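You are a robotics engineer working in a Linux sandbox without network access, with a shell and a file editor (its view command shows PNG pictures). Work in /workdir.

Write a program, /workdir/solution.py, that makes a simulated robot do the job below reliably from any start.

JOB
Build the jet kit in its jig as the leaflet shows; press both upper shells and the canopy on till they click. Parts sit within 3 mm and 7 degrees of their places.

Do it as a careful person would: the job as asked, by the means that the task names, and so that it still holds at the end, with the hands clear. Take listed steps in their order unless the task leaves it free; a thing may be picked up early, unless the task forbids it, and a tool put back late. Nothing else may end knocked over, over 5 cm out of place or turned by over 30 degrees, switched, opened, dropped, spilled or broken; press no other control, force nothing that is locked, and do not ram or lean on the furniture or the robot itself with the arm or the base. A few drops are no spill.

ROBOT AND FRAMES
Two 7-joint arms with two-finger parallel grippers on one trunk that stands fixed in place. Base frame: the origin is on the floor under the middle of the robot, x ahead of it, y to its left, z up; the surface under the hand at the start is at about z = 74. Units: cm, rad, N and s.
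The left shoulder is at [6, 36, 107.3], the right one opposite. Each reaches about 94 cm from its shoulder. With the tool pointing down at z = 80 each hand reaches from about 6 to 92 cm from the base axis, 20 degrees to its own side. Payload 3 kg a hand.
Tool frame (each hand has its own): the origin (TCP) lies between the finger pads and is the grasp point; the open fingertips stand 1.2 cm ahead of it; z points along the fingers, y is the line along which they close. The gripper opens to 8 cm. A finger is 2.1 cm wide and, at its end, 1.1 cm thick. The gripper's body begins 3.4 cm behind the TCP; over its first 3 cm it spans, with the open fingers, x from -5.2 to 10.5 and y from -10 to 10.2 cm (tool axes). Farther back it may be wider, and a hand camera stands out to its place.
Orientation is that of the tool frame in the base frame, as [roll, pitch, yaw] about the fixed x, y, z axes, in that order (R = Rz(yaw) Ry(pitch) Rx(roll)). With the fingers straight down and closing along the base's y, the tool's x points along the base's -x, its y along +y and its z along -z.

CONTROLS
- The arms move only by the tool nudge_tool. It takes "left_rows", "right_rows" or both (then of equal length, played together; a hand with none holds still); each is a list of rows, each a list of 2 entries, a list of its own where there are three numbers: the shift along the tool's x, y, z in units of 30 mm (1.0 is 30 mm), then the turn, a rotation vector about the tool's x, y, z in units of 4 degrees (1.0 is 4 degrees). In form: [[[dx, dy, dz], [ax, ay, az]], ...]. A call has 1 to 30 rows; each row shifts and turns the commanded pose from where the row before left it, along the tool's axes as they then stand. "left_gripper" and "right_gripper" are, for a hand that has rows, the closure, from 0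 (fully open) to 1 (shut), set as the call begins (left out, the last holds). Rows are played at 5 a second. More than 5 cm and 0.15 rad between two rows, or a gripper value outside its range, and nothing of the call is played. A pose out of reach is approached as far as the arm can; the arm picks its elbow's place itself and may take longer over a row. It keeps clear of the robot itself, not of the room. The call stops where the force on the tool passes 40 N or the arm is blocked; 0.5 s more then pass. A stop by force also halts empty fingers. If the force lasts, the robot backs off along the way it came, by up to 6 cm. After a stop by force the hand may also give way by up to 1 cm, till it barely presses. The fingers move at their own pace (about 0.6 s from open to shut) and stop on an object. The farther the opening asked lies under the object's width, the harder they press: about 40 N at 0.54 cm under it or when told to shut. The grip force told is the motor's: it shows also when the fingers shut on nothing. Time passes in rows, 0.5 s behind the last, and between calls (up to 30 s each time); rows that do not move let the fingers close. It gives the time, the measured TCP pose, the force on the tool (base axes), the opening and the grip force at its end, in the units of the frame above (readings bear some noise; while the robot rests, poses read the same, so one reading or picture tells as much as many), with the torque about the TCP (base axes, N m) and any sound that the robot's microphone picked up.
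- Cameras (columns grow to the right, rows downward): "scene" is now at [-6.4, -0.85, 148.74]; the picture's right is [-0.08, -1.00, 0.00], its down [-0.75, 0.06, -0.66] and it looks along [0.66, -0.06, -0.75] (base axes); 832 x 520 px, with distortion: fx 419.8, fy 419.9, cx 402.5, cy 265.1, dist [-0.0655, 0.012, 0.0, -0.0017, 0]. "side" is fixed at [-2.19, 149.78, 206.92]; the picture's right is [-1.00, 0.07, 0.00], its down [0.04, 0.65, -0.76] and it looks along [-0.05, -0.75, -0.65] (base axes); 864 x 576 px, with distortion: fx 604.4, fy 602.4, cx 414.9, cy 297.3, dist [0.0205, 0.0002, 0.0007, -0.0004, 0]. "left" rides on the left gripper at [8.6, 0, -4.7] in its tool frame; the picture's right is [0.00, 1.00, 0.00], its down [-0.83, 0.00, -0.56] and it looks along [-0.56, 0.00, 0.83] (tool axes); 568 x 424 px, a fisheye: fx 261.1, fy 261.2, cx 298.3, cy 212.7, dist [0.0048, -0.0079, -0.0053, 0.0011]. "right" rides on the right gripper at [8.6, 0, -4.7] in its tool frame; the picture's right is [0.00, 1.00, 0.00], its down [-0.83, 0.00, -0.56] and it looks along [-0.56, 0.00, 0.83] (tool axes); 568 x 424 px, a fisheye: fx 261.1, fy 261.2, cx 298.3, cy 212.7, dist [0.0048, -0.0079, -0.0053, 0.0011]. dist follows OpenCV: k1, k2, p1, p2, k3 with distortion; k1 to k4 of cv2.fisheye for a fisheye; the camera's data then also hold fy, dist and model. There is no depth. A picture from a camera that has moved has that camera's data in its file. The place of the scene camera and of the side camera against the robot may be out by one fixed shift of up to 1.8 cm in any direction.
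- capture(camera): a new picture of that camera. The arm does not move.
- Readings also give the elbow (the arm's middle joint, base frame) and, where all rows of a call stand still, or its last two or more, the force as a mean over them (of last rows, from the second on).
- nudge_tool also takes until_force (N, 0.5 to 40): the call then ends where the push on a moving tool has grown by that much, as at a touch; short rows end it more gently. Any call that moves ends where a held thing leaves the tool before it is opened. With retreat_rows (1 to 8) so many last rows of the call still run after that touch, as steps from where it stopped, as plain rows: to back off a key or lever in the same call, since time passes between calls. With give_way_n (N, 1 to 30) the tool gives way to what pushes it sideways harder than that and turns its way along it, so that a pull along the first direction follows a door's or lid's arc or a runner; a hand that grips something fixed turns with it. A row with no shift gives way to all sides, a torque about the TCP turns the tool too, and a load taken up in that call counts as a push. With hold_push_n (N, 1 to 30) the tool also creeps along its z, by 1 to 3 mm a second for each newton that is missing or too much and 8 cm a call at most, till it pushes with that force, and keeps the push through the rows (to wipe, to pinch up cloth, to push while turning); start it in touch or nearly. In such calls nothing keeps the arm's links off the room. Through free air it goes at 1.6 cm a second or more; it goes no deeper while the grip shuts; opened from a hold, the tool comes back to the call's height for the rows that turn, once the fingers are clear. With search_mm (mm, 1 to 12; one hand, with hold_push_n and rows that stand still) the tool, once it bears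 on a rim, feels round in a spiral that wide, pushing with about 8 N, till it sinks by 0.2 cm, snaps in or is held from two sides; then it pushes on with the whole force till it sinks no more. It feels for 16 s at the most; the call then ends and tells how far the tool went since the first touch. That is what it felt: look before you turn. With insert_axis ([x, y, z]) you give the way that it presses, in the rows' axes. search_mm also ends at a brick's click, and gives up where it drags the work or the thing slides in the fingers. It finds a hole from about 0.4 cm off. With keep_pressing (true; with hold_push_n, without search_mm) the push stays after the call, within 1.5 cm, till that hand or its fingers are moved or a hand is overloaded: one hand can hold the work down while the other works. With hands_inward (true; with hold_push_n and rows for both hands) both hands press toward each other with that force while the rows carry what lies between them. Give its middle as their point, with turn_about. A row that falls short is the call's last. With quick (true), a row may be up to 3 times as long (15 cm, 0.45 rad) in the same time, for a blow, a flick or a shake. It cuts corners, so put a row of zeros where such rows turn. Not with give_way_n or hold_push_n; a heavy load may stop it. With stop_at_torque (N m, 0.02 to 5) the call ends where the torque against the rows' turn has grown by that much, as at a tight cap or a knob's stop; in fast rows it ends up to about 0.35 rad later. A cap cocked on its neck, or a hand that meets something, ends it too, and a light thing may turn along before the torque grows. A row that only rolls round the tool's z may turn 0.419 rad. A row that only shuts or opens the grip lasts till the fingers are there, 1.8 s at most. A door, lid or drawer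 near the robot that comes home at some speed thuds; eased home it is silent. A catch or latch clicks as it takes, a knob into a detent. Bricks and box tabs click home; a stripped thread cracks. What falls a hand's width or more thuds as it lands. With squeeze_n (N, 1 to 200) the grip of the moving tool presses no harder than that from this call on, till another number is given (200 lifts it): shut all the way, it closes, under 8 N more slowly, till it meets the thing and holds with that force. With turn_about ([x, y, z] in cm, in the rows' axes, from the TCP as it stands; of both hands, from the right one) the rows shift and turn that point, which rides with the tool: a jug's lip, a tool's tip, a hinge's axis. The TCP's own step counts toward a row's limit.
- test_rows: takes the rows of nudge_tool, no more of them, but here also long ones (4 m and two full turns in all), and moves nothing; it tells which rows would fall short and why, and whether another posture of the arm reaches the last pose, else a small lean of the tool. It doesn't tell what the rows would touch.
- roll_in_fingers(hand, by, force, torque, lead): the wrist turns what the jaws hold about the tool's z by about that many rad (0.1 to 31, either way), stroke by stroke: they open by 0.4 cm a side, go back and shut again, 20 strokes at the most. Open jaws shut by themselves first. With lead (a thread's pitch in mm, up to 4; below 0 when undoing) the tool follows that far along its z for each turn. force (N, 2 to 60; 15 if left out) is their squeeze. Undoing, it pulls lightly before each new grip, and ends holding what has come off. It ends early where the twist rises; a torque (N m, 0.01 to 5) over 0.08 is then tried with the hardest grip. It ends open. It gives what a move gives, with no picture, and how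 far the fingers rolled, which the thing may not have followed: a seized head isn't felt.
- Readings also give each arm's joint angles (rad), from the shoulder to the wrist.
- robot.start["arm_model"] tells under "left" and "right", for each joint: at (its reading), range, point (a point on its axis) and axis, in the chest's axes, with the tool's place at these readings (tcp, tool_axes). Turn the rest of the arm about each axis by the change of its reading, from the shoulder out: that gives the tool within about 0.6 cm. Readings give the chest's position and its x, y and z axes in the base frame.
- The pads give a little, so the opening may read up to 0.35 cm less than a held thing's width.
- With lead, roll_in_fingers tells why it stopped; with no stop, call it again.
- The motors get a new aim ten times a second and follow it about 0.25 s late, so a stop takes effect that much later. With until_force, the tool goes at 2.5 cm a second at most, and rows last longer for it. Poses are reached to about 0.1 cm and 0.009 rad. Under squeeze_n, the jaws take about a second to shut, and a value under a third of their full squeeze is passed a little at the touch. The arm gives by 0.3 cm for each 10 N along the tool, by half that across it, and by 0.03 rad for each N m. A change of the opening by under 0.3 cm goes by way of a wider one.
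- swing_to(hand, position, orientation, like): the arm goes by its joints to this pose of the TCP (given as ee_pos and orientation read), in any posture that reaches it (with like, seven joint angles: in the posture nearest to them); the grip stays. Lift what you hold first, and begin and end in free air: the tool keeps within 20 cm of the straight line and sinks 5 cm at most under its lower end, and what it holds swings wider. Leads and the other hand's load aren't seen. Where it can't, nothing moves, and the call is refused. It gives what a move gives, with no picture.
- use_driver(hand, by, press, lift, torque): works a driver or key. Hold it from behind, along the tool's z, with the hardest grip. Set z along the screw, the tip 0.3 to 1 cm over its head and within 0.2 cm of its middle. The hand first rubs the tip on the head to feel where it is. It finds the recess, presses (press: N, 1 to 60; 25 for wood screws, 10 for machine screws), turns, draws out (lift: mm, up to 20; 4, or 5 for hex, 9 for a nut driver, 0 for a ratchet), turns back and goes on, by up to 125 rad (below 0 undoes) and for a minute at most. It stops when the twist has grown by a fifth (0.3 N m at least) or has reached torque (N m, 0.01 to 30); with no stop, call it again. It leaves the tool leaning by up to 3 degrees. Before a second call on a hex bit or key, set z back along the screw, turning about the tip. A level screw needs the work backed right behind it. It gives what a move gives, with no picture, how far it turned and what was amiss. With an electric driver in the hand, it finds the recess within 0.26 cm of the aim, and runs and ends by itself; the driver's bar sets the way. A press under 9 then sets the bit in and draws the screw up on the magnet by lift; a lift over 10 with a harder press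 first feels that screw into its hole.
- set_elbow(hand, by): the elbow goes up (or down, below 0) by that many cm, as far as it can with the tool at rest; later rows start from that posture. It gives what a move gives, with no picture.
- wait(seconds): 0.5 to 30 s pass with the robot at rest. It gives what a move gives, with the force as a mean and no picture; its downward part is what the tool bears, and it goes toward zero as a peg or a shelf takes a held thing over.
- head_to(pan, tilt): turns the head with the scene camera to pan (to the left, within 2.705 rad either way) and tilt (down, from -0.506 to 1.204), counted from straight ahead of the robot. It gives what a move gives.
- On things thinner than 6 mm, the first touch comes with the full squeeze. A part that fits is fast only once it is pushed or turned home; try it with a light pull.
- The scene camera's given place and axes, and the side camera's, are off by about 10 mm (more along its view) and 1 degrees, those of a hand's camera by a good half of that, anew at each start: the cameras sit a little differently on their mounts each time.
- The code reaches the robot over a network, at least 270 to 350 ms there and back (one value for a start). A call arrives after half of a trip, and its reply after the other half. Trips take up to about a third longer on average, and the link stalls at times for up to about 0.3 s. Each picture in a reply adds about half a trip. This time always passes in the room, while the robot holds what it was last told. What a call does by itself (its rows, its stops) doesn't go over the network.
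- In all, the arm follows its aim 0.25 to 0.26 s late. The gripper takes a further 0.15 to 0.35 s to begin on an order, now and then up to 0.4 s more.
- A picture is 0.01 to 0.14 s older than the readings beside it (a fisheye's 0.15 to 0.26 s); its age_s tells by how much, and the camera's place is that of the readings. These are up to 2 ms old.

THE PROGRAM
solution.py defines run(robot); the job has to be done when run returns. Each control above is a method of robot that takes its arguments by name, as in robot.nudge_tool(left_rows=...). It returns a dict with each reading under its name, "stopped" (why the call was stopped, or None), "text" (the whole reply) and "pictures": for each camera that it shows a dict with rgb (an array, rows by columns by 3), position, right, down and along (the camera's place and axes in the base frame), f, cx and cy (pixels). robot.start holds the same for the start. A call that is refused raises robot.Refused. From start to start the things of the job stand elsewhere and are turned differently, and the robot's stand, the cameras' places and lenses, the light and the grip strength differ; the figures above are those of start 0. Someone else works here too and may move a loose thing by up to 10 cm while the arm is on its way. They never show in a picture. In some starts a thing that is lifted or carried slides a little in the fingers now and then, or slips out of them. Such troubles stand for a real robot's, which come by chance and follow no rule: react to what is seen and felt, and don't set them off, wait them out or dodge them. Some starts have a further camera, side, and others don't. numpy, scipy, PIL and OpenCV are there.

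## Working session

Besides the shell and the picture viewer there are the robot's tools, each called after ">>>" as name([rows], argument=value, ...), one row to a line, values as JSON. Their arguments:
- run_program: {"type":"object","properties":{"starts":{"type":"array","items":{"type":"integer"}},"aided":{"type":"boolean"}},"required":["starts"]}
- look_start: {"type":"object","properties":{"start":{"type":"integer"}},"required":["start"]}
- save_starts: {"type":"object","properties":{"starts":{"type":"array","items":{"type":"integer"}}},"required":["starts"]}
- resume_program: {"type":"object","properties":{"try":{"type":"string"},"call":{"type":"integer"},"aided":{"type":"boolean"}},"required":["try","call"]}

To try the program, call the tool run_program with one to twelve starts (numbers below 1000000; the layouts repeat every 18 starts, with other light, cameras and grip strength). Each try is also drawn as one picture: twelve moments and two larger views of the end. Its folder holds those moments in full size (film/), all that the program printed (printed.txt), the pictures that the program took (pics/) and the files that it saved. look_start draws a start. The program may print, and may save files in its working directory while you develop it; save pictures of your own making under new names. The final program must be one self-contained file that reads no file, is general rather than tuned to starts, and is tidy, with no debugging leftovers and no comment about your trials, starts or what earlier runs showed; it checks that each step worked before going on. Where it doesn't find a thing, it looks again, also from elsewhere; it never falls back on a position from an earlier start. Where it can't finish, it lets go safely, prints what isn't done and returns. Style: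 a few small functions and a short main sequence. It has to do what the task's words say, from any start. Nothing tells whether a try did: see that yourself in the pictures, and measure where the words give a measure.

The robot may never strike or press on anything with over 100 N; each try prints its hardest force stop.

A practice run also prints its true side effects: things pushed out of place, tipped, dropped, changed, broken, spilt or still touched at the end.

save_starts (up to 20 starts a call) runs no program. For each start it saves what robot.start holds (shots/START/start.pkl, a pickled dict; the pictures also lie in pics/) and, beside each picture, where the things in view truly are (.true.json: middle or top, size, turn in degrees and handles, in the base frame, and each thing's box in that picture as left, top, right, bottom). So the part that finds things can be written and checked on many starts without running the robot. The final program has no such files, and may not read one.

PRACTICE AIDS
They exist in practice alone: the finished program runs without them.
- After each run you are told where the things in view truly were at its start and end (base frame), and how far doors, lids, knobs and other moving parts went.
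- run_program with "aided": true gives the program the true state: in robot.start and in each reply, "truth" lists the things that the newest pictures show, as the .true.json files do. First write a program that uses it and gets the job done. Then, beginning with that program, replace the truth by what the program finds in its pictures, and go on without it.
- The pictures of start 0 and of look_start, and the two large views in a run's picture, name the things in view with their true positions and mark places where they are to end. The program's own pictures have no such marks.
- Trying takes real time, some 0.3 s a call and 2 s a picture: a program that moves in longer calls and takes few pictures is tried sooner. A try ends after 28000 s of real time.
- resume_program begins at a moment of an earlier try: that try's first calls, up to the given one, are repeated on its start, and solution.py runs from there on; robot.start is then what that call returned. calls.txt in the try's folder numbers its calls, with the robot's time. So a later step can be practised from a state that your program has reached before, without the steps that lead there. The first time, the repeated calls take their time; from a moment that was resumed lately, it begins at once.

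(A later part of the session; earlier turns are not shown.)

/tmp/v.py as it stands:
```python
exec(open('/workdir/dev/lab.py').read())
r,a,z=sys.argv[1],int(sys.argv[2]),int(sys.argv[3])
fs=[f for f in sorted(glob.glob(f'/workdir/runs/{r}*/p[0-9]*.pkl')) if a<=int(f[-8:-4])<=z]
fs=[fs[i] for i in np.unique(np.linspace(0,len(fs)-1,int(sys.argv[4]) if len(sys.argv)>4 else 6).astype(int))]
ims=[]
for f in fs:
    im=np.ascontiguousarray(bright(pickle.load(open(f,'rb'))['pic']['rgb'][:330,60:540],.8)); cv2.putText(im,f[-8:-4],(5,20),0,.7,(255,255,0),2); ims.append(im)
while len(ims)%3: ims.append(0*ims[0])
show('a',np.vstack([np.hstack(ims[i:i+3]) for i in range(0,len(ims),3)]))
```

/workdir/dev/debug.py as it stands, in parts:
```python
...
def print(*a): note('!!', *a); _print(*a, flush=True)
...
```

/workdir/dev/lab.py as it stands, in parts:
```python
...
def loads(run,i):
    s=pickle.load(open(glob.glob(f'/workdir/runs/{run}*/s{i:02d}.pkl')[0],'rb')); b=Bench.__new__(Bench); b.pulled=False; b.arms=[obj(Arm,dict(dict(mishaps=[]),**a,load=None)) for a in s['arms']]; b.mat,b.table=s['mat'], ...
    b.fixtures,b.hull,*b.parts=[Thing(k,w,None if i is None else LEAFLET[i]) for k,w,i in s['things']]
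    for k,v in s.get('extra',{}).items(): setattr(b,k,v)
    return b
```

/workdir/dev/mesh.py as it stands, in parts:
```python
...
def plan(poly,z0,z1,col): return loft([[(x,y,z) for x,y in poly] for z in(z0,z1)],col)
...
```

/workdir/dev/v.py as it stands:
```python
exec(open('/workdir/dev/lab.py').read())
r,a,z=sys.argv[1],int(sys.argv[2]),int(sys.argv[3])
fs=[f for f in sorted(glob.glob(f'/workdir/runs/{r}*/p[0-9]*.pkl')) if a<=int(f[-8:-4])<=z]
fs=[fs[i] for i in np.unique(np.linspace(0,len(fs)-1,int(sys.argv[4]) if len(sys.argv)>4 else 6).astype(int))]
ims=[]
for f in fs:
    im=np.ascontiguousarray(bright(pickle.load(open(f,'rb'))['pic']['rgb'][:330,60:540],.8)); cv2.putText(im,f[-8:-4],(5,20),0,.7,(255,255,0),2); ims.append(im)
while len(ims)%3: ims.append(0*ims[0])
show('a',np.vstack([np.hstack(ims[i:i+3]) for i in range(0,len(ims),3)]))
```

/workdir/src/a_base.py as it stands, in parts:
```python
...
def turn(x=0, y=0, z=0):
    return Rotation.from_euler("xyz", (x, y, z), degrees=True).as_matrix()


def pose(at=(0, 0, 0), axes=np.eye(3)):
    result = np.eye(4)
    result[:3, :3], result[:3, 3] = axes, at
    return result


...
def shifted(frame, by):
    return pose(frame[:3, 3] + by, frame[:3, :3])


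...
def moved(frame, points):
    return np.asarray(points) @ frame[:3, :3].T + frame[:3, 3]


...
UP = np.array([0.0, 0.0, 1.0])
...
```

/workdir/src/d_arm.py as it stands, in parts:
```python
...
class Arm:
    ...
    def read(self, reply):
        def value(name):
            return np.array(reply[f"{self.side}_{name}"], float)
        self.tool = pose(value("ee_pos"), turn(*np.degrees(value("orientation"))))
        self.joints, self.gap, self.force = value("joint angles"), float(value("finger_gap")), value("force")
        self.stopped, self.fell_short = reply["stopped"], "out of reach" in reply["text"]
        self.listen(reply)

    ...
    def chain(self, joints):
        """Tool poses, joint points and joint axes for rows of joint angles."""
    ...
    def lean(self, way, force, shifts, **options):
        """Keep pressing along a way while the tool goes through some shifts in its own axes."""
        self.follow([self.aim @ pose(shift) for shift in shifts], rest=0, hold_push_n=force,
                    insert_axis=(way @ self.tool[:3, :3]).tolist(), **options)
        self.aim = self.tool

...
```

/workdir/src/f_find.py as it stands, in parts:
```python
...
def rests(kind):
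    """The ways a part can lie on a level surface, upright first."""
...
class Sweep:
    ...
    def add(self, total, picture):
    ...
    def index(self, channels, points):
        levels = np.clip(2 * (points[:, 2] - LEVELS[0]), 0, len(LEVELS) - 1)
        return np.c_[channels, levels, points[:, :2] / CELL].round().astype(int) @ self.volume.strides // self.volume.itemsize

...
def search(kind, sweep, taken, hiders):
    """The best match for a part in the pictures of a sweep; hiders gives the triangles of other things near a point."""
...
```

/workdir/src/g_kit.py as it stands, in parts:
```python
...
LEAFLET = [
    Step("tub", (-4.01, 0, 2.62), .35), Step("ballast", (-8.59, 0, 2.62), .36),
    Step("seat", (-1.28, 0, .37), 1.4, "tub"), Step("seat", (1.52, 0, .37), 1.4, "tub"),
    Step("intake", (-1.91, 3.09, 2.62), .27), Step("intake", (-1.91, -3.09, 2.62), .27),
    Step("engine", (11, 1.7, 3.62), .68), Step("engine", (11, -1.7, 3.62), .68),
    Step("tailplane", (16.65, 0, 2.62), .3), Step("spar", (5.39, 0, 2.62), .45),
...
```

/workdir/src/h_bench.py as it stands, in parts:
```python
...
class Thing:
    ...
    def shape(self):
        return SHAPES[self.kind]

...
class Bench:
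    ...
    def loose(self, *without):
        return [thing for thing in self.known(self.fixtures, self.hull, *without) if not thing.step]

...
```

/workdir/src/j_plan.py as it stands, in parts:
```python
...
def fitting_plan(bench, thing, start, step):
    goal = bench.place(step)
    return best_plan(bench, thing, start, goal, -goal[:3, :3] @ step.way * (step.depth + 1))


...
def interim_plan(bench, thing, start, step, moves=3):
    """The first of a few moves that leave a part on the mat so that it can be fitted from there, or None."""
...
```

```bash
cd /workdir; ./lg 034_start81 365 700 'misfit|^[0-9]+ found|located $|inhand $'; awk '$1>=546 && $1<=553' runs/034_start81/replies.txt | cut -c1-330
```

```text
373 gap hull 0.03 (-0.6 -0.2 1.4) [-0.03 -0.01 -0.03|-0.2 -0.0 0.2]
374 dragged [0.18 9.75 -0.15|0.3 -0.0 0.2] (4.5 1.9 -1.6)
388 close rear shell q0.45
388 aside rear shell right w2.2 tcp[7.03 0.   4.48] lean12/12 c3.4 from[ 2.6 11.6  0. ]
398 STOP nudge_tool stopped in row 3 (right hand): the held thing left the tool; the commanded pose is now the measured one 
398 gap rear shell -2.17 (-1.1 0.1 1.0) [-0.00 -0.14 -0.51|0.3 0.1 -0.3]
399 !! The tailplane needs another try: the fingers did not close on the rear shell.
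413 review rear shell q0.45 0.26
419 close rear shell q0.46
419 aside rear shell right w2.2 tcp[7.03 0.   4.48] lean12/12 c3.6 from[ 2.5 11.5  0. ]
433 STOP nudge_tool stopped in row 3 (right hand): the held thing left the tool; the commanded pose is now the measured one 
433 gap rear shell -2.19 (1.1 0.7 2.3) [0.12 0.08 -0.52|-0.3 0.2 0.2]
434 !! The tailplane needs another try: the fingers did not close on the rear shell.
448 review rear shell q0.43 0.22
454 close rear shell q0.43
454 aside rear shell right w2.2 tcp[6.92 0.   4.53] lean6/6 c4.7 from[ 2.4 11.3  0. ]
467 gap rear shell -0.35 (-0.3 0.3 -0.8) [-0.01 -0.01 0.05|0.1 -0.0 0.1]
468 held rear shell 0.57 0.86 [0.02 -0.04 0.05|0.0 0.1 0.3]
481 close tailplane q0.01
489 wide tailplane q0.57
495 close tailplane q0.58
495   located TRUE[ 0.08 -0.03  0.  ] dyaw-0 tilt5/5
495 plan left w2.4 tcp[-0.11  0.    2.49] lean7/6 c1.6 from[-39.2  13.9  -0.7]
506 gap tailplane -0.10 (0.3 0.9 0.2) [-0.05 -0.09 0.03|-0.4 -0.1 0.0]
507   inhand TRUE[0.07 0.08 0.01] dyaw-0 tilt5/5
507 held tailplane 0.60 0.64 [0.05 0.04 0.01|-0.5 0.2 -0.1]
510   inhand TRUE[ 0.04  0.07 -0.02] dyaw-1 tilt1/0
510 track tailplane 290 q0.60 q0.60 [0.01 0.00 -0.00|-0.0 -0.1 0.2]
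513 touch tailplane [0.03 0.05 0.33|-0.1 -0.1 0.1] (1.0 0.8 -0.3)
514 settle [0.00 0.15 0.23|0.1 -0.1 0.1] (0.0 1.0 3.0)
515 touch tailplane [-0.04 0.20 0.22|0.2 -0.2 0.1] (-0.2 2.9 2.2)
516 rub [-0.02 -0.01 0.22|0.3 -0.2 0.1] (0.7 3.7 5.2)
517 touch tailplane [-0.03 -0.01 0.14|0.5 -0.5 0.1] (1.4 0.9 2.9)
518 settle [-0.03 0.02 -0.03|0.2 -0.1 0.1] (-0.3 -0.1 4.3)
519 touch tailplane [-0.03 0.01 -0.02|0.0 0.1 0.1] (-0.2 1.1 1.0)
529 sits tailplane q0.64 q0.64 [0.05 -0.03 -0.01|-0.1 -0.4 -0.0]
529 => OK tailplane TRUE[-0.01 -0.07 -0.01] dyaw0 tilt0/0 cpu133 real1287
529 --- 9 spar
535 close rear shell q0.43
535 aside rear shell left w2.3 tcp[6.57 0.   4.48] lean12/12 c3.3 from[-6.9 11.9  0. ]
548 gap rear shell -0.28 (-0.6 0.2 -0.7) [-0.05 0.08 -0.00|0.1 0.2 0.4]
549 held rear shell 0.46 0.74 [-0.09 0.01 0.07|-0.1 0.3 0.2]
551 STOP nudge_tool stopped in row 13 (left hand): the held thing left the tool; the commanded pose is now the measured one 
551 !! The spar needs another try: the left hand did not get through.
563 review spar q0.63 0.33
563 review front shell q0.36 0.25
563 review rear shell q0.04 0.26
569 close rear shell q0.16
577 wide rear shell q0.17
583 close rear shell q0.16
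583 wide rear shell q0.10
621 wide rear shell q0.09
661 wide rear shell q0.10
661 !! The spar needs another try: the rear shell is nowhere to be seen.
671 close spar q0.67
671   located TRUE[ 0.04 -0.02  0.03] dyaw-0 tilt0/0
671 plan left w2.8 tcp[-0.   0.   2.9] lean0/0 c1.2 from[-22.    7.4  -0. ]
681 gap spar -0.12 (0.4 -0.3 0.1) [0.03 0.00 -0.00|0.2 0.2 -0.4]
682   inhand TRUE[0.01 0.05 0.01] dyaw0 tilt0/0
682 held spar 0.73 0.47 [0.01 0.06 -0.03|0.3 0.1 -0.1]
685   inhand TRUE[-0.06  0.02  0.01] dyaw-0 tilt0/0
685 track spar 206 q0.69 q0.00 
691 touch spar [0.13 0.08 0.57|-0.0 -0.0 -0.2] (-0.6 0.2 -0.4)
692 settle [0.09 0.02 0.48|0.1 -0.0 -0.1] (0.1 1.4 2.3)
693 touch spar [0.04 -0.02 0.44|-0.0 -0.0 -0.3] (0.6 0.4 0.1)
694 rub [-0.01 -0.05 0.08|-0.0 -0.0 -0.2] (1.6 1.2 -0.4)
695 touch spar [-0.00 -0.04 -0.00|-0.0 -0.0 -0.2] (0.0 1.3 0.2)
546 1090.5 nudge l 2 {} [77.9, 0.14, 79.49] [0.2, 0.7, 0.1] [0.0, -0.02, -0.02] 4.27 | 
547 1091.8 nudge l 2 {} [78.03, 0.01, 79.5] [0.2, 0.5, -0.2] [0.0, 0.01, 0.0] 4.27 | 
548 1094.2 nudge l 3 {'squeeze_n': 35, 'left_gripper': 1.0} [78.04, 0.0, 79.5] [-0.14, 0.14, -0.03] [0.0, -0.01, -0.01] 1.97 | 
550 1096.9 nudge l 6 {'until_force': 10} [77.97, -0.05, 82.47] [-0.1, -0.2, -0.9] [-0.01, -0.03, 0.0] 1.97 | 
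551 1100.4 nudge l 16 {} [58.77, 13.11, 88.77] [0.4, 0.0, -1.1] [-0.01, 0.06, 0.01] 0.0 | stopped in row 13 (left hand): the held thing left the tool; the commanded pose is now the measured one
552 1101.7 nudge l 2 {} [58.74, 13.2, 88.92] [-0.15, 0.44, 0.12] [0.02, 0.0, 0.02] 0.0 | 
553 1105.0 nudge l 12 {} [58.28, 25.41, 112.52] [-0.52, 0.65, 0.35] [-0.01, 0.02, -0.01] 0.0 | 
```

```bash
cd /workdir; OMP_NUM_THREADS=1 python3 dev/v.py 034_start81 385 600 12
```

```text
(no output)
```

View /workdir/v/a.png

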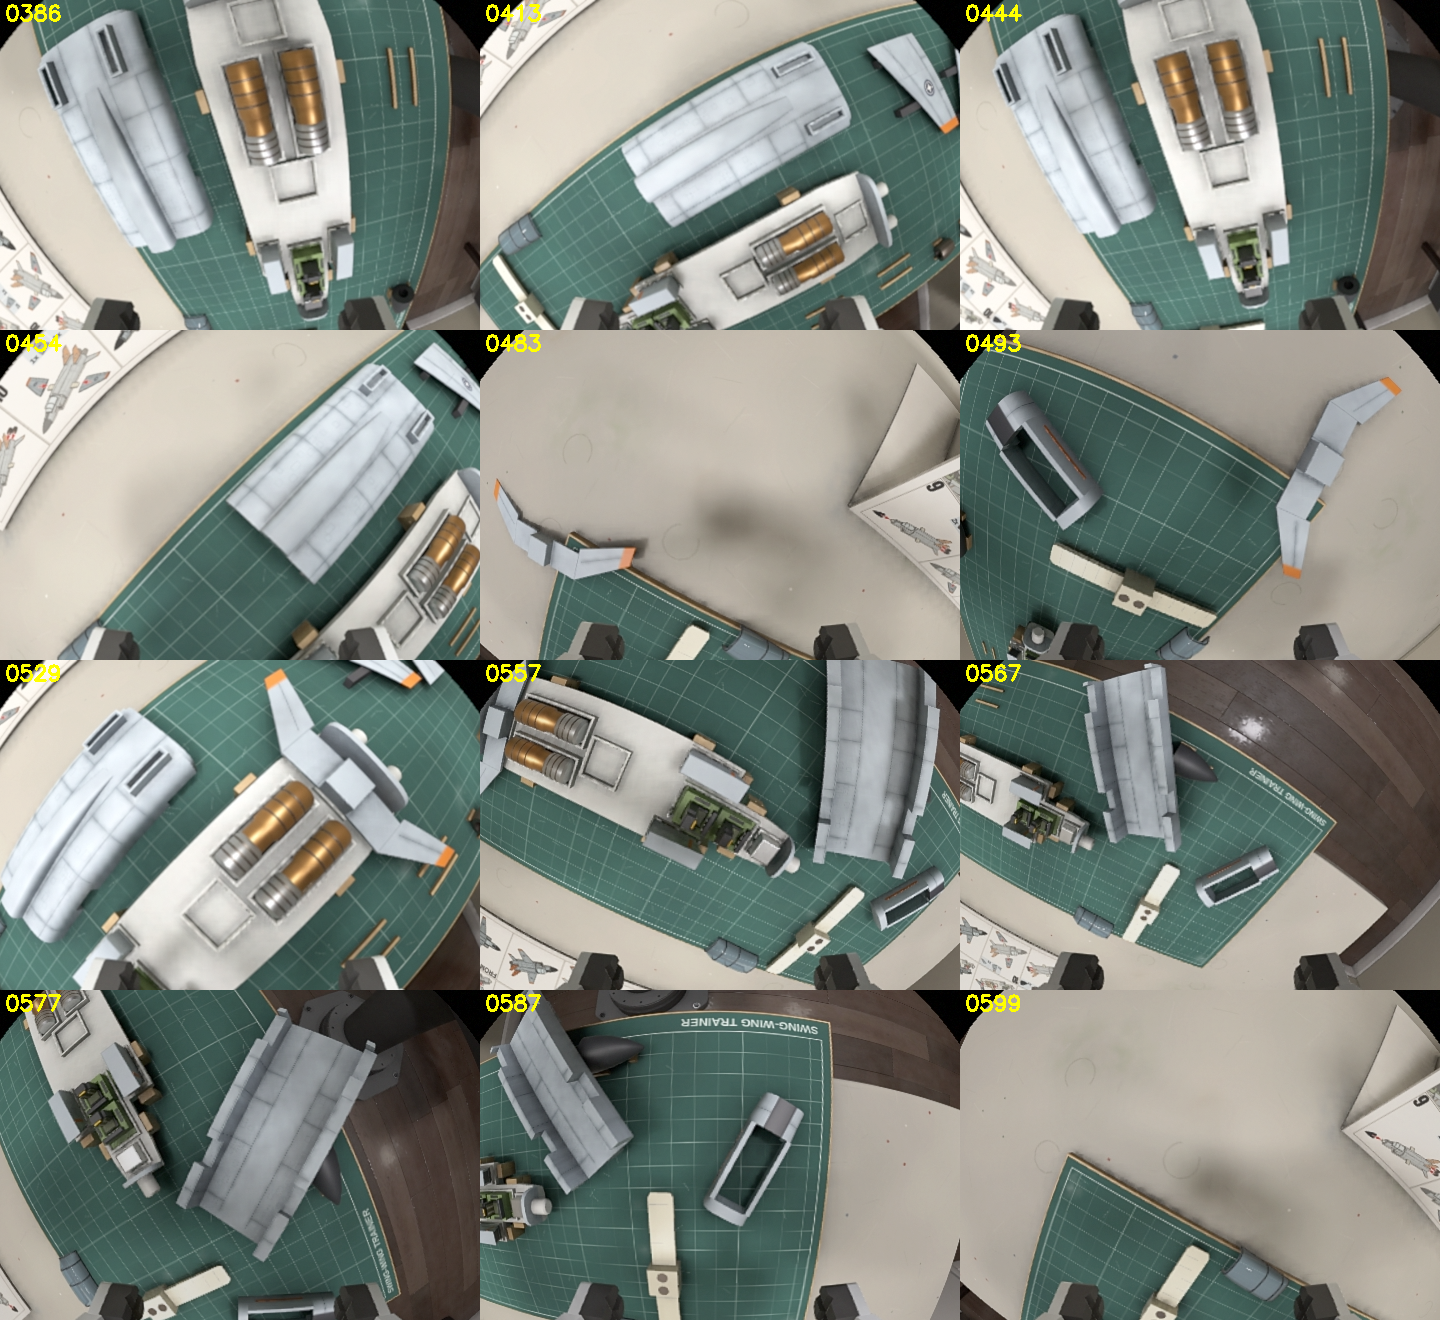

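```bash
cd /workdir; cat > /tmp/g.py <<'E'
import glob,re,sys
kind=sys.argv[1]
for f in sorted(glob.glob('runs/0[23]*/notes.txt'))+sorted(glob.glob('runs/02[4-9]*/printed.txt')):
    L=open(f).read().splitlines(); plan=None
    for i,l in enumerate(L):
        if re.search(r'(plan|aside|via) .*tcp',l): plan=l
        if f'gap {kind}' in l and plan:
            m=re.search(r'(left|right) w(\S+) tcp(\[.*?\]) lean(\S+)',plan); g=float(l.split(kind)[1].split()[0])
            nxt=' '.join(L[i:i+5]); drop='LEFT' if 'left the tool' in nxt else ''
            print(f[5:16],l.split()[0],plan.split()[1],m[1][0],m[2],m[3],m[4],g,round(float(m[2])+g,2),drop)
E
python3 /tmp/g.py 'rear shell'
```

```text
032_start54 564 plan l 2.3 [6.8 0.  4.3] 8/0 -0.29 2.01 
033_start72 63 aside r 2.2 [7.03 0.   4.48] 12/12 -0.3 1.9 
033_start72 161 aside l 2.3 [6.57 0.   4.48] 12/12 -0.26 2.04 
033_start75 61 aside r 2.3 [6.57 0.   4.48] 12/12 -0.28 2.02 
033_start75 218 plan l 2.3 [6.8 0.  4.3] 0/0 -0.3 2.0 
033_start76 58 aside l 2.3 [6.8 0.  4.3] 0/0 -0.26 2.04 
033_start76 117 aside l 2.3 [6.8 0.  4.3] 0/0 -0.27 2.03 
033_start76 218 plan l 2.3 [6.8 0.  4.3] 0/0 -0.26 2.04 
033_start82 96 aside l 2.3 [6.8 0.  4.3] 0/0 -0.27 2.03 
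033_start82 206 plan l 2.3 [6.8 0.  4.3] 0/0 -0.32 1.98 
033_start85 59 aside r 2.3 [6.8 0.  4.3] 0/0 -0.24 2.06 
033_start85 201 plan r 2.3 [6.8 0.  4.3] 0/0 -0.26 2.04 
034_start73 403 aside l 2.3 [6.57 0.   4.48] 12/12 -0.29 2.01 
034_start73 477 aside l 2.3 [6.8 0.  4.3] 0/0 -0.23 2.07 
034_start73 586 plan l 2.3 [6.8 0.  4.3] 0/0 -0.27 2.03 
034_start77 431 aside l 2.3 [6.8 0.  4.3] 0/0 -0.26 2.04 
034_start77 491 aside l 2.3 [6.8 0.  4.3] 0/0 -0.26 2.04 
034_start77 587 plan l 2.3 [6.8 0.  4.3] 0/0 -0.3 2.0 
034_start81 398 aside r 2.2 [7.03 0.   4.48] 12/12 -2.17 0.03 
034_start81 433 aside r 2.2 [7.03 0.   4.48] 12/12 -2.19 0.01 
034_start81 467 aside r 2.2 [6.92 0.   4.53] 6/6 -0.35 1.85 
034_start81 548 aside l 2.3 [6.57 0.   4.48] 12/12 -0.28 2.02 LEFT
034_start82 447 aside l 2.3 [6.8 0.  4.3] 0/0 -0.26 2.04 
034_start82 560 plan r 2.3 [6.8 0.  4.3] 0/0 -0.28 2.02 
034_start83 377 aside r 2.2 [6.76 0.   4.72] 24/24 -0.35 1.85 
034_start83 522 plan l 2.2 [7.03 0.   4.48] 12/12 -0.31 1.89 LEFT
034_start83 564 via r 2.2 [6.96 0.   4.53] 17/18 -0.27 1.93 
034_start83 591 plan l 2.2 [6.96 0.   4.53] 18/18 -0.24 1.96 
034_start85 411 aside r 2.3 [6.8 0.  4.3] 0/0 -0.24 2.06 
034_start85 561 plan r 2.3 [6.8 0.  4.3] 0/0 -0.26 2.04 
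034_start86 452 aside l 2.3 [6.57 0.   4.48] 12/12 -0.26 2.04 
034_start86 508 aside l 2.3 [6.8 0.  4.3] 0/0 -0.26 2.04 
034_start86 608 plan l 2.3 [6.8 0.  4.3] 0/0 -0.22 2.08 
024_start36 546 aside r 2.3 [6.8 0.  4.3] 0/0 -0.29 2.01 
027_start54 366 aside r 2.3 [6.8 0.  4.3] 0/0 -0.26 2.04 
027_start54 522 plan r 2.3 [6.8 0.  4.3] 0/0 -0.24 2.06 
027_start55 418 aside l 2.3 [6.57 0.   4.48] 12/12 -0.27 2.03 
027_start55 487 aside l 2.3 [6.8 0.  4.3] 0/0 -0.28 2.02 
027_start55 596 plan l 2.3 [6.8 0.  4.3] 0/0 -0.26 2.04 
027_start57 546 aside r 2.3 [6.57 0.   4.48] 12/12 -0.23 2.07 LEFT
027_start57 697 plan l 2.3 [6.8 0.  4.3] 0/0 -0.25 2.05 
027_start60 414 aside l 2.3 [6.57 0.   4.48] 12/12 -0.26 2.04 
027_start60 475 aside l 2.3 [6.8 0.  4.3] 0/0 -0.25 2.05 
027_start60 581 plan l 2.3 [6.8 0.  4.3] 0/0 -0.28 2.02 
027_start61 348 aside r 2.3 [6.8 0.  4.3] 0/0 -0.24 2.06 
027_start61 500 plan r 2.3 [6.8 0.  4.3] 0/0 -0.29 2.01 
027_start63 384 aside r 2.2 [7.03 0.   4.48] 12/12 -0.3 1.9 
027_start63 467 aside l 2.3 [6.57 0.   4.48] 12/12 -0.0 2.3 
027_start63 504 aside r 2.3 [6.8 0.  4.3] 0/0 -0.25 2.05 
027_start63 614 plan l 2.3 [6.8 0.  4.3] 0/0 -0.25 2.05 
027_start64 366 aside r 2.3 [6.8 0.  4.3] 0/0 -0.24 2.06 
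027_start64 476 plan r 2.3 [6.8 0.  4.3] 0/0 -0.23 2.07 LEFT
027_start64 514 plan l 2.3 [6.8 0.  4.3] 0/0 -0.26 2.04 
027_start71 458 aside r 2.2 [7.03 0.   4.48] 12/12 -0.32 1.88 
027_start71 524 aside l 2.3 [6.57 0.   4.48] 12/12 -0.26 2.04 
027_start71 641 plan l 2.3 [6.8 0.  4.3] 0/0 -0.28 2.02 
```

```bash
cd /workdir; cat > /tmp/g2.py <<'E'
import glob,re,sys
for f in sorted(glob.glob('runs/02[4-9]*/printed.txt'))+sorted(glob.glob('runs/0[23]*/notes.txt')):
    L=open(f).read().splitlines(); held=None; n=0
    for i,l in enumerate(L):
        if ' held ' in l and 'STOP' not in l: held=l; n+=1
        if 'left the tool' in l or 'slipped out' in l or 'did not come up' in l:
            nxt=[x for x in L[i+1:i+14] if re.search('wide|close|via|nowhere|plan',x)]
            print(f[5:16],l.split()[0],re.sub(r'[-\d.\[\]|]+','',held or '')[6:20].strip(),'|',re.search(r'row \d+|slipped|come up',l)[0],'|',' ; '.join(re.sub(r'tcp\[.*?\]','',x.split(' ',1)[1])[:55] for x in nxt[:4]))
    print('   ',f[5:16],'carries',n)
E
python3 /tmp/g2.py | cut -c1-230 | awk '/carries/{c=c" "$1":"$3; next}{print}END{print c}'
```

```text
027_start57 549 rear shell | row 28 | tailplane needs another try: the right hand did not get ; close tailplane q0.56 ; misfit tailplane [-50.18 6.36 -2.58|-0.1 0.0 -0.3] ; plan left w2.4  lean0/0 c1.2 from[-33.5   6.2   0. ]
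027_start64 479 rear shell | row 7 | close rear shell q0.12 ; wide rear shell q0.52 ; close rear shell q0.58 ; plan left w2.3  lean0/0 c0.8 from[-19.1  11.7   0. ]
027_start64 921 port wing | row 10 | close port wing q0.23 ; via None ; close port wing q0.24 ; via None
027_start64 The port wing | slipped | close port wing q0.23 ; via None ; close port wing q0.24 ; via None
033_start72 90 tailplane | come up | review tailplane q0.64 0.12 ; close tailplane q0.61 ; misfit tailplane [-53.47 7.02 -2.55|-0.0 0.0 -61.1] ; plan left w2.4  lean0/0 c2.7 from[-36.5   7.7   0. ]
033_start82 410 nozzle | row 6 | close nozzle q0.07 ; wide nozzle q0.39 ; close nozzle q0.36 ; close nozzle q0.35
033_start82 569 nozzle | row 3 | !! The nozzle needs another try: the fingers did not cl ; close nozzle q0.49 ; close nozzle q0.45 ; via None
034_start74 184 seat | row 14 | close seat q0.09 ; wide seat q0.06 ; wide seat q0.15 ; wide seat q0.15
034_start81 398 engine | row 3 | !! The tailplane needs another try: the fingers did not ; close rear shell q0.46 ; !! The tailplane needs another try: the fingers did not ; close rear shell q0.43
034_start81 433 engine | row 3 | !! The tailplane needs another try: the fingers did not ; close rear shell q0.43 ; close tailplane q0.01 ; wide tailplane q0.57
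034_start81 551 rear shell | row 13 | close rear shell q0.16 ; wide rear shell q0.17 ; close rear shell q0.16 ; wide rear shell q0.10
034_start83 525 rear shell | row 11 | close rear shell q0.51 ; close rear shell q0.50 ; via right w2.2  lean17/18 c4.9 from[5.4 7.5 2. ] ; close rear shell q0.54
034_start85 115 ballast | come up | close ballast q0.26 ; plan right w1.7  lean0/0 c1.9 from[ 14.8 -14.1   0. ]
034_start85 116 ballast | row 1 | close ballast q0.26 ; plan right w1.7  lean0/0 c1.9 from[ 14.8 -14.1   0. ]
034_start85 698 canopy | row 8 | close canopy q0.16 ; wide canopy q0.59 ; close canopy q0.67 ; close canopy q0.67
034_start85 778 canopy | row 8 | close canopy q0.13 ; wide canopy q0.38 ; close canopy q0.30 ; close canopy q0.29
 024_start36:14 024_start37:4 024_start39:4 024_start43:0 025_start43:0 026_start43:0 027_start54:13 027_start55:26 027_start57:14 027_start60:17 027_start61:13 027_start63:16 027_start64:24 027_start71:16 028_start57:0 029_start55:0 028_start57:1 029_start55:0 030_start54:0 031_start54:0 032_start54:2 033_start72:12 033_start73:1 033_start75:13 033_start76:14 033_start81:0 033_start82:10 033_start85:16 033_start89:1 034_start73:25 034_start74:4 034_start77:25 034_start81:14 034_start82:24 034_start83:25 034_start85:22 034_start86:27
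```

```bash
cd /workdir; for s in 73 77 82 83 85 86; do echo "== $s: $(grep -h HEARD runs/034_start$s/notes.txt | sed "s/HEARD \['heard: //; s/'\]//" | tr '\n' ';')"; done; ./lg 034_start73 975 1020;  awk '$1>=985 && $1<=1014' runs/034_start73/replies.txt | cut -c1-200; grep -h -B8 -A6 'pop' runs/034_start86/notes.txt | cut -c1-120 | head -30
```

```text
== 73: 563 snap;605 snap;715 snap;1005 pop;1009 snap;
== 77: 563 snap;597 snap;699 snap;
== 82: 531 snap;570 snap;689 snap;
== 83: 497 snap;609 snap;723 snap;
== 85: 534 snap;569 snap;652 pop;653 snap;
== 86: 584 snap;646 snap;783 snap;784 pop;798 snap;
980 sits port wing q0.83 q0.82 [-0.02 0.10 0.00|2.0 -0.1 -0.5]
980 => OK port wing TRUE[-0.1   0.07 -0.29] dyaw-0 tilt1/1 cpu260 real2496
989 pressed front shell [0.00 0.07 0.96|-0.0 -0.1 -0.1] ['snap', 'snap', 'snap']
997 pressed rear shell [0.08 0.24 0.96|-0.1 0.1 0.2] ['snap', 'snap', 'snap']
1005 HEARD ['heard: pop']
1005 pressed canopy [0.04 -0.12 1.18|-0.1 -0.2 -0.2] ['snap', 'snap', 'snap', 'pop']
1009 HEARD ['heard: snap']
1009 pressed front shell [0.01 0.04 0.97|0.0 -0.1 0.1] ['snap', 'snap', 'snap', 'pop', 'snap']
1013 !! Stopped: the left hand cannot get to its place. Not fitted: nothing.
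1017 dragged [5.56 -0.08 0.58|0.1 -0.7 0.3] (-3.6 1.2 -0.6)
985 2000.5 nudge l 2 {} [65.59, 18.55, 82.41] [0.2, 1.1, -0.2] [0.0, 0.02, 0.01] 0.03 | 
986 2001.8 nudge l 2 {} [65.77, 18.52, 82.43] [-0.5, -0.2, -0.1] [0.01, 0.01, -0.02] 0.03 | 
987 2003.0 nudge l 2 {} [65.64, 18.62, 82.34] [0.7, -1.3, -0.6] [-0.03, 0.0, 0.0] 0.03 | 
988 2004.2 nudge l 2 {} [65.65, 18.49, 82.33] [-0.4, 0.8, -0.3] [0.0, 0.01, 0.0] 0.03 | 
989 2008.6 nudge l 21 {'until_force': 10} [65.7, 18.51, 81.4] [-0.3, 0.8, 1.0] [-0.02, 0.0, 0.03] 0.02 | stopped in row 18 (left hand): the force on the tool changed by as much as was asked; the comma
990 2010.2 nudge l 4 {} [65.68, 18.53, 84.43] [0.3, 0.0, 1.0] [0.03, -0.02, 0.03] 0.03 | 
991 2013.1 nudge l 10 {'left_gripper': 1.0} [65.69, 3.1, 83.62] [-0.06, -0.24, -0.3] [0.0, 0.03, 0.02] 0.03 | 
992 2014.3 nudge l 2 {} [65.69, 3.1, 83.64] [0.01, -0.16, 0.0] [0.01, 0.01, 0.0] 0.03 | 
993 2015.6 nudge l 2 {} [65.98, 2.72, 83.67] [-0.2, 0.5, -0.5] [0.01, -0.02, 0.01] 0.03 | 
994 2016.8 nudge l 2 {} [65.92, 2.92, 83.74] [-0.7, 0.4, -0.3] [0.01, 0.02, 0.0] 0.03 | 
995 2018.0 nudge l 2 {} [65.92, 2.79, 83.65] [-0.5, 0.4, -0.1] [0.01, 0.01, -0.02] 0.03 | 
996 2019.2 nudge l 2 {} [65.81, 2.82, 83.84] [0.1, 0.2, -0.1] [0.0, -0.01, 0.02] 0.03 | 
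997 2024.2 nudge l 21 {'until_force': 10} [65.95, 2.61, 82.74] [-0.7, -0.7, 1.4] [-0.19, 0.01, 0.0] 0.03 | stopped in row 21 (left hand): the force on the tool changed by as much as was asked; the com
998 2026.0 nudge l 5 {} [65.87, 2.66, 85.87] [0.4, -0.1, -0.2] [0.0, -0.01, 0.0] 0.03 | 
999 2028.4 nudge l 7 {'left_gripper': 1.0} [65.69, 13.71, 84.14] [0.14, 0.03, -0.15] [0.05, -0.01, -0.03] 0.03 | 
1000 2029.6 nudge l 2 {} [65.68, 13.71, 84.14] [-0.14, 0.01, -0.05] [0.03, 0.02, -0.01] 0.03 | 
1001 2030.8 nudge l 2 {} [65.76, 13.57, 84.05] [-1.3, 0.9, -0.1] [-0.01, -0.01, 0.02] 0.03 | 
1002 2032.1 nudge l 2 {} [65.75, 13.68, 84.01] [-1.0, -0.6, 1.4] [0.01, 0.0, 0.0] 0.03 | 
1003 2033.3 nudge l 2 {} [65.75, 13.69, 84.12] [0.8, 0.4, 0.1] [0.02, 0.0, 0.01] 0.03 | 
1004 2034.5 nudge l 2 {} [65.77, 13.57, 84.03] [-0.7, 1.0, 0.1] [0.04, -0.03, 0.02] 0.03 | 
1005 2039.6 nudge l 21 {'until_force': 10} [65.8, 13.76, 82.87] [-0.2, -0.1, -0.4] [-0.01, -0.02, -0.01] 0.03 | heard: pop stopped in row 21 (left hand): the force on the tool changed by as much as wa
1006 2041.2 nudge l 4 {} [65.83, 13.73, 85.82] [0.2, 0.1, 0.2] [-0.03, 0.02, 0.02] 0.03 | 
1007 2043.4 nudge l 6 {'left_gripper': 1.0} [65.72, 18.56, 82.33] [0.58, 0.07, -0.68] [-0.02, 0.0, 0.01] 0.03 | 
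1008 2044.6 nudge l 2 {} [65.71, 18.56, 82.34] [0.05, -0.22, 0.03] [-0.04, -0.02, 0.0] 0.03 | 
1009 2049.3 nudge l 21 {'until_force': 10} [65.71, 18.54, 81.39] [-0.8, 0.9, -0.2] [-0.03, 0.01, 0.0] 0.02 | heard: snap stopped in row 19 (left hand): the force on the tool changed by as much as was 
1010 2052.1 nudge l 10 {'hold_push_n': 8} [65.73, 18.56, 81.36] [-4.5, -0.1, 9.0] [-0.07, 0.06, -0.07] 0.02 | 
1011 2053.7 nudge l 4 {} [65.64, 18.61, 84.03] [-1.0, 0.5, 0.0] [-0.01, 0.01, -0.01] 0.03 | 
1012 2056.7 nudge l 10 {'left_gripper': 1.0} [65.96, 2.99, 82.97] [-0.02, -0.03, 0.22] [-0.01, 0.01, -0.03] 0.03 | 
1013 2057.9 nudge l 2 {} [65.96, 3.0, 82.99] [-0.04, -0.21, -0.09] [-0.01, 0.02, -0.03] 0.03 | 
1014 2061.3 nudge l 12 {'left_gripper': 0.0} [46.77, 4.98, 81.1] [0.0, -0.04, -0.52] [0.0, 0.01, -0.01] 8.01 | 
762 plan left w3.1 tcp[ 0.3 -0.   1.8] lean0/0 c1.0 from[-24.6   3.3   0. ]
772 gap canopy -0.18 (0.0 0.5 0.1) [0.06 -0.01 0.00|0.0 -0.0 -0.1]
773   inhand 
773 held canopy 0.52 0.88 [-0.02 0.02 0.01|-0.2 -0.6 -0.5]
777   inhand 
777 track canopy 175 q0.57 q0.59 [0.08 0.00 -0.02|-0.6 -1.1 0.2]
783 HEARD ['heard: snap']
783 touch canopy [0.04 -0.02 -0.07|-0.1 -0.2 -0.4] (1.8 -2.0 -1.9)
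784 HEARD ['heard: pop']
791 sits canopy q0.56 q0.56 [-0.03 -0.01 0.06|0.0 -0.2 -0.6]
791 misfit canopy [-0.03 -0.02 0.06|-0.1 -0.2 -0.6]
791 => OK canopy  cpu181 real1908
791 --- 15 nozzle
798 HEARD ['heard: snap']
798 pressed front shell [0.11 0.02 0.98|-0.1 -0.4 0.1] ['snap', 'snap', 'snap', 'pop', 'snap']
805 pressed rear shell [-0.00 -0.10 1.00|0.4 -0.0 -0.1] ['snap', 'snap', 'snap', 'pop', 'snap']
810 pressed canopy [-0.01 -0.01 1.18|-0.1 0.0 -0.3] ['snap', 'snap', 'snap', 'pop', 'snap']
817 close nozzle q0.33
817   located TRUE[-0.08  0.   -0.  ] dyaw113 tilt90/0
817 misfit nozzle [8.93 -14.03 -2.78|0.0 -0.0 -1.0]
817 via right w2.6 tcp[ 1.29 -0.41  0.9 ] lean6/6 c5.6 from[ 27.9 -12.4   1.1]
828 gap nozzle -0.02 (-0.1 -0.2 3.1) [0.02 0.02 -0.02|-0.0 -0.1 0.1]
829   inhand TRUE[-0.05  0.03 -0.  ] dyaw174 tilt91/0
```

```bash
cd /workdir; python3 /tmp/g.py canopy; grep -h 'plan\|via' runs/034_start85/notes.txt | tail -9 | cut -c1-110; cat /tmp/t2.py; ls runs | tail -32 | tr '\n' ' '
```

```text
033_start73 59 aside r 3.1 [ 0.3 -0.   1.8] 17/0 -0.18 2.92 
033_start75 332 plan r 3.1 [ 0.3 -0.   1.8] 0/0 -0.2 2.9 
033_start76 355 plan l 3.1 [ 0.3 -0.   1.8] 0/0 -0.22 2.88 
033_start82 309 plan l 3.1 [ 0.3 -0.   1.8] 0/0 -0.18 2.92 
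033_start85 314 plan r 2.9 [0.5  0.   2.45] 0/0 -0.58 2.32 
034_start73 357 aside r 3.1 [ 0.3 -0.   1.8] 17/0 -0.23 2.87 
034_start73 708 plan r 3.1 [ 0.3 -0.   1.8] 0/0 -0.21 2.89 
034_start77 689 plan l 3.1 [ 0.3 -0.   1.8] 0/0 -0.2 2.9 
034_start82 679 plan l 3.1 [ 0.3 -0.   1.8] 0/0 -0.19 2.91 
034_start83 713 plan l 3.1 [ 0.3 -0.   1.8] 0/0 -0.19 2.91 
034_start85 695 plan r 3.0 [0.39 0.01 2.35] 6/6 -0.66 2.34 LEFT
034_start85 775 plan l 3.0 [0.39 0.01 2.35] 6/6 -0.64 2.36 LEFT
034_start85 854 plan l 3.1 [-0.56  0.    2.05] 18/6 0.0 3.1 
034_start85 952 plan l 2.9 [0.5  0.   2.45] 13/0 0.16 3.06 
034_start85 1042 plan r 2.9 [0.5  0.   2.45] 16/0 0.17 3.07 
034_start85 1137 plan l 3.1 [0.5  0.   2.17] 15/12 0.01 3.11 
034_start86 772 plan l 3.1 [ 0.3 -0.   1.8] 0/0 -0.18 2.92 
024_start37 346 aside l 3.1 [ 0.3 -0.   1.8] 13/0 -0.22 2.88 
027_start55 366 aside r 3.1 [ 0.3 -0.   1.8] 17/0 -0.19 2.91 
027_start55 701 plan r 3.1 [ 0.3 -0.   1.8] 0/0 -0.21 2.89 
027_start64 637 plan l 3.1 [ 0.3 -0.   1.8] 0/0 -0.18 2.92 
623 plan left w0.4 tcp[1.  0.  3.8] lean0/0 c0.5 from[ 41.3 -13.    0. ]
681 plan right w3.0 tcp[0.39 0.01 2.35] lean6/6 c3.3 from[-8.4  8.3 -0. ]
738 plan left w3.0 tcp[0.39 0.01 2.35] lean6/6 c3.3 from[-8.3  7.1  0. ]
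765 plan left w3.0 tcp[0.39 0.01 2.35] lean6/6 c3.6 from[-8.3  7.1  0. ]
819 plan left w2.9 tcp[1.   0.   2.45] lean15/0 c4.2 from[-1.2 12.9 -0.1]
845 plan left w3.1 tcp[-0.56  0.    2.05] lean18/6 c4.2 from[-1.2 13.  -0. ]
939 plan left w2.9 tcp[0.5  0.   2.45] lean13/0 c5.0 from[-1.3 12.9 -0.2]
1033 plan right w2.9 tcp[0.5  0.   2.45] lean16/0 c6.6 from[-1.3 12.7 -0.1]
1123 plan left w3.1 tcp[0.5  0.   2.17] lean15/12 c6.2 from[-1.2 12.7 -0. ]
exec(open('/workdir/dev/lab.py').read())
for r in map(int,sys.argv[1:]):
    b=fake_bench(r,pickle.load(open(f'/tmp/found{r}.pkl','rb'))); t0=time.time(); o=f'== {r%18} {OFFS[r%18]}'
    for t in b.parts:
        if t.kind in('ballast','tub') and t.where[2,2]<.8: t.where=pose(t.centre*(1,1,0)+UP*b.ground(t.centre),turn(z=rpy(t.where)[2]))
    for st in LEAFLET:
        t=next(t for t in b.parts if t.kind==st.kind and not t.step)
        if st.kind=='tailplane':
            rs=next(t for t in b.parts if t.kind=='rear shell'); ss=next(s for s in LEAFLET if s.kind=='rear shell'); t1=time.time(); p=interim_plan(b,rs,rs.where,ss)
            o+=f' | ASIDE {time.time()-t1:.0f}s '+(describe(b,p)+f' {(inv(b.mat)@p.goal)[:2,3].round(1)} {rpy(inv(b.mat)@p.goal)[2]:.0f}' if p else 'NONE')
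            if p: rs.where=p.goal
        t1=time.time(); p=fitting_plan(b,t,t.where,st)
        if p is None:
            q=interim_plan(b,t,t.where,st); o+=f' | {st.kind} @{moved(inv(b.mat),t.centre).round()} VIA {time.time()-t1:.0f}s '+(describe(b,q) if q else 'NONE')
        else:
            cl=b.obstacles(t); rm=min(b.room(T,hand_boxes(p.grip.width,p.grip.width+pl),cl,.6) for T,pl in zip(p.stations(),(.7,.25,0)))
            if len(sys.argv)==2 or rm<.16 or p.stations()[0][2,2]>-.9: o+=f' | {st.kind} {describe(b,p)} r{rm:.2f}'
        t.where=b.place(st); t.step=st
    print(o,f'{time.time()-t0:.0f}s',flush=True)
024_start43 025_start43 026_start43 027_start54 027_start55 027_start57 027_start60 027_start61 027_start63 027_start64 027_start71 028_start57 029_start55 030_start54 031_start54 032_start54 033_start72 033_start73 033_start75 033_start76 033_start81 033_start82 033_start85 033_start89 034_start73 034_start74 034_start77 034_start81 034_start82 034_start83 034_start85 034_start86 
```

```bash
cd /workdir
cat > /tmp/t3.py <<'E'
exec(open('/workdir/dev/lab.py').read())
run=sys.argv[1]; only=sys.argv[2:]
done=set()
for i,st in enumerate(LEAFLET):
    if st.kind in done or (only and st.kind not in only): continue
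    done.add(st.kind); b=loads(run,i); t=next(t for t in b.parts if t.kind==st.kind and not t.step)
    for k,rest in enumerate(rests(st.kind)):
        o=f'{st.kind} rest{k} up{rest[2,:3].round(1)}:'; t0=time.time()
        for yaw in (20,130,250):
            w=b.mat@pose((-24,-2,0),turn(z=yaw))@shifted(rest,-moved(rest,t.shape.centre)*(1,1,0))
            keep=[(x,x.where) for x in b.loose(t) if KDTree(x.cloud).query(moved(w,t.shape.cloud))[0].min()<2.5]
            for x,_ in keep: x.where=None
            t.where=w; chain=[]
            for _ in range(4):
                p=fitting_plan(b,t,t.where,st)
                if p: chain.append('F'); break
                p=interim_plan(b,t,t.where,st)
                if not p: chain.append('X'); break
                r=max(rests(st.kind),key=lambda r:r[2,:3]@p.goal[2,:3]); tl=Rotation.align_vectors([UP],[p.goal[:3,:3]@r[2,:3]])[0].as_matrix()
                g=pose(p.goal[:3,3],tl@p.goal[:3,:3]); t.where=shifted(g,UP*(b.mat[2,3]-moved(g,t.shape.corners)[:,2].min())); chain.append(str([id(x) for x in rests(st.kind)].index(id(r))))
            o+=' '+''.join(chain)
            for x,wh in keep: x.where=wh
        print(o,f'{time.time()-t0:.0f}s',flush=True)
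E
(OMP_NUM_THREADS=1 timeout 560 python3 /tmp/t3.py 034_start83 tub ballast seat intake engine tailplane spar > /tmp/o1.txt 2>&1 &
OMP_NUM_THREADS=1 timeout 560 python3 /tmp/t3.py 034_start83 'front shell' 'rear shell' fin canopy nozzle 'nose cone' 'starboard wing' 'port wing' > /tmp/o2.txt 2>&1; wait); cat /tmp/o1.txt /tmp/o2.txt
```

```text
tub rest0 up[0. 0. 1.]: F F F 2s
tub rest1 up[-0. -1.  0.]: 0F 0F F 15s
tub rest2 up[0. 1. 0.]: 0F 0F 0F 27s
tub rest3 up[-0.  0. -1.]: 10F 10F 10F 88s
tub rest4 up[ 1.   0.  -0.2]: 0F 0F 0F 16s
ballast rest0 up[0. 0. 1.]: F F F 5s
ballast rest1 up[1. 0. 0.]: 0F 0F 0F 87s
ballast rest2 up[0. 1. 0.]: 0F 0F 0F 68s
seat rest0 up[0. 0. 1.]: F F F 3s
seat rest1 up[-1.  0.  0.]: 0F 0F 0F 76s
seat rest2 up[0. 1. 0.]: 0F 0F 0F 63s
seat rest3 up[-0. -1.  0.]: 0F 0F 0F 59s
front shell rest0 up[0. 0. 1.]: F F F 2s
front shell rest1 up[-0. -1.  0.]: X X X 0s
front shell rest2 up[0. 1. 0.]: X X X 0s
front shell rest3 up[ 0.  0. -1.]: 4F 4F 4F 24s
front shell rest4 up[-1.  0.  0.]: F F F 0s
front shell rest5 up[1. 0. 0.]: 0F 0F 0F 14s
rear shell rest0 up[0. 0. 1.]: F F F 1s
rear shell rest1 up[1. 0. 0.]: 0F F 0F 3s
rear shell rest2 up[-0.  0. -1.]: X X X 0s
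fin rest0 up[0. 0. 1.]: F F F 1s
fin rest1 up[0. 1. 0.]: X X X 0s
fin rest2 up[-0. -1.  0.]: X X X 0s
canopy rest0 up[0. 0. 1.]: F F F 3s
canopy rest1 up[-0. -1. -0.]: 0F 0F 0F 35s
canopy rest2 up[ 0.  1. -0.]: 0F 0F 0F 66s
canopy rest3 up[-1.  0.  0.]: F F F 1s
nozzle rest0 up[0. 0. 1.]: F 0F 0F 119s
nozzle rest1 up[1. 0. 0.]: 0F 0F 0F 73s
```

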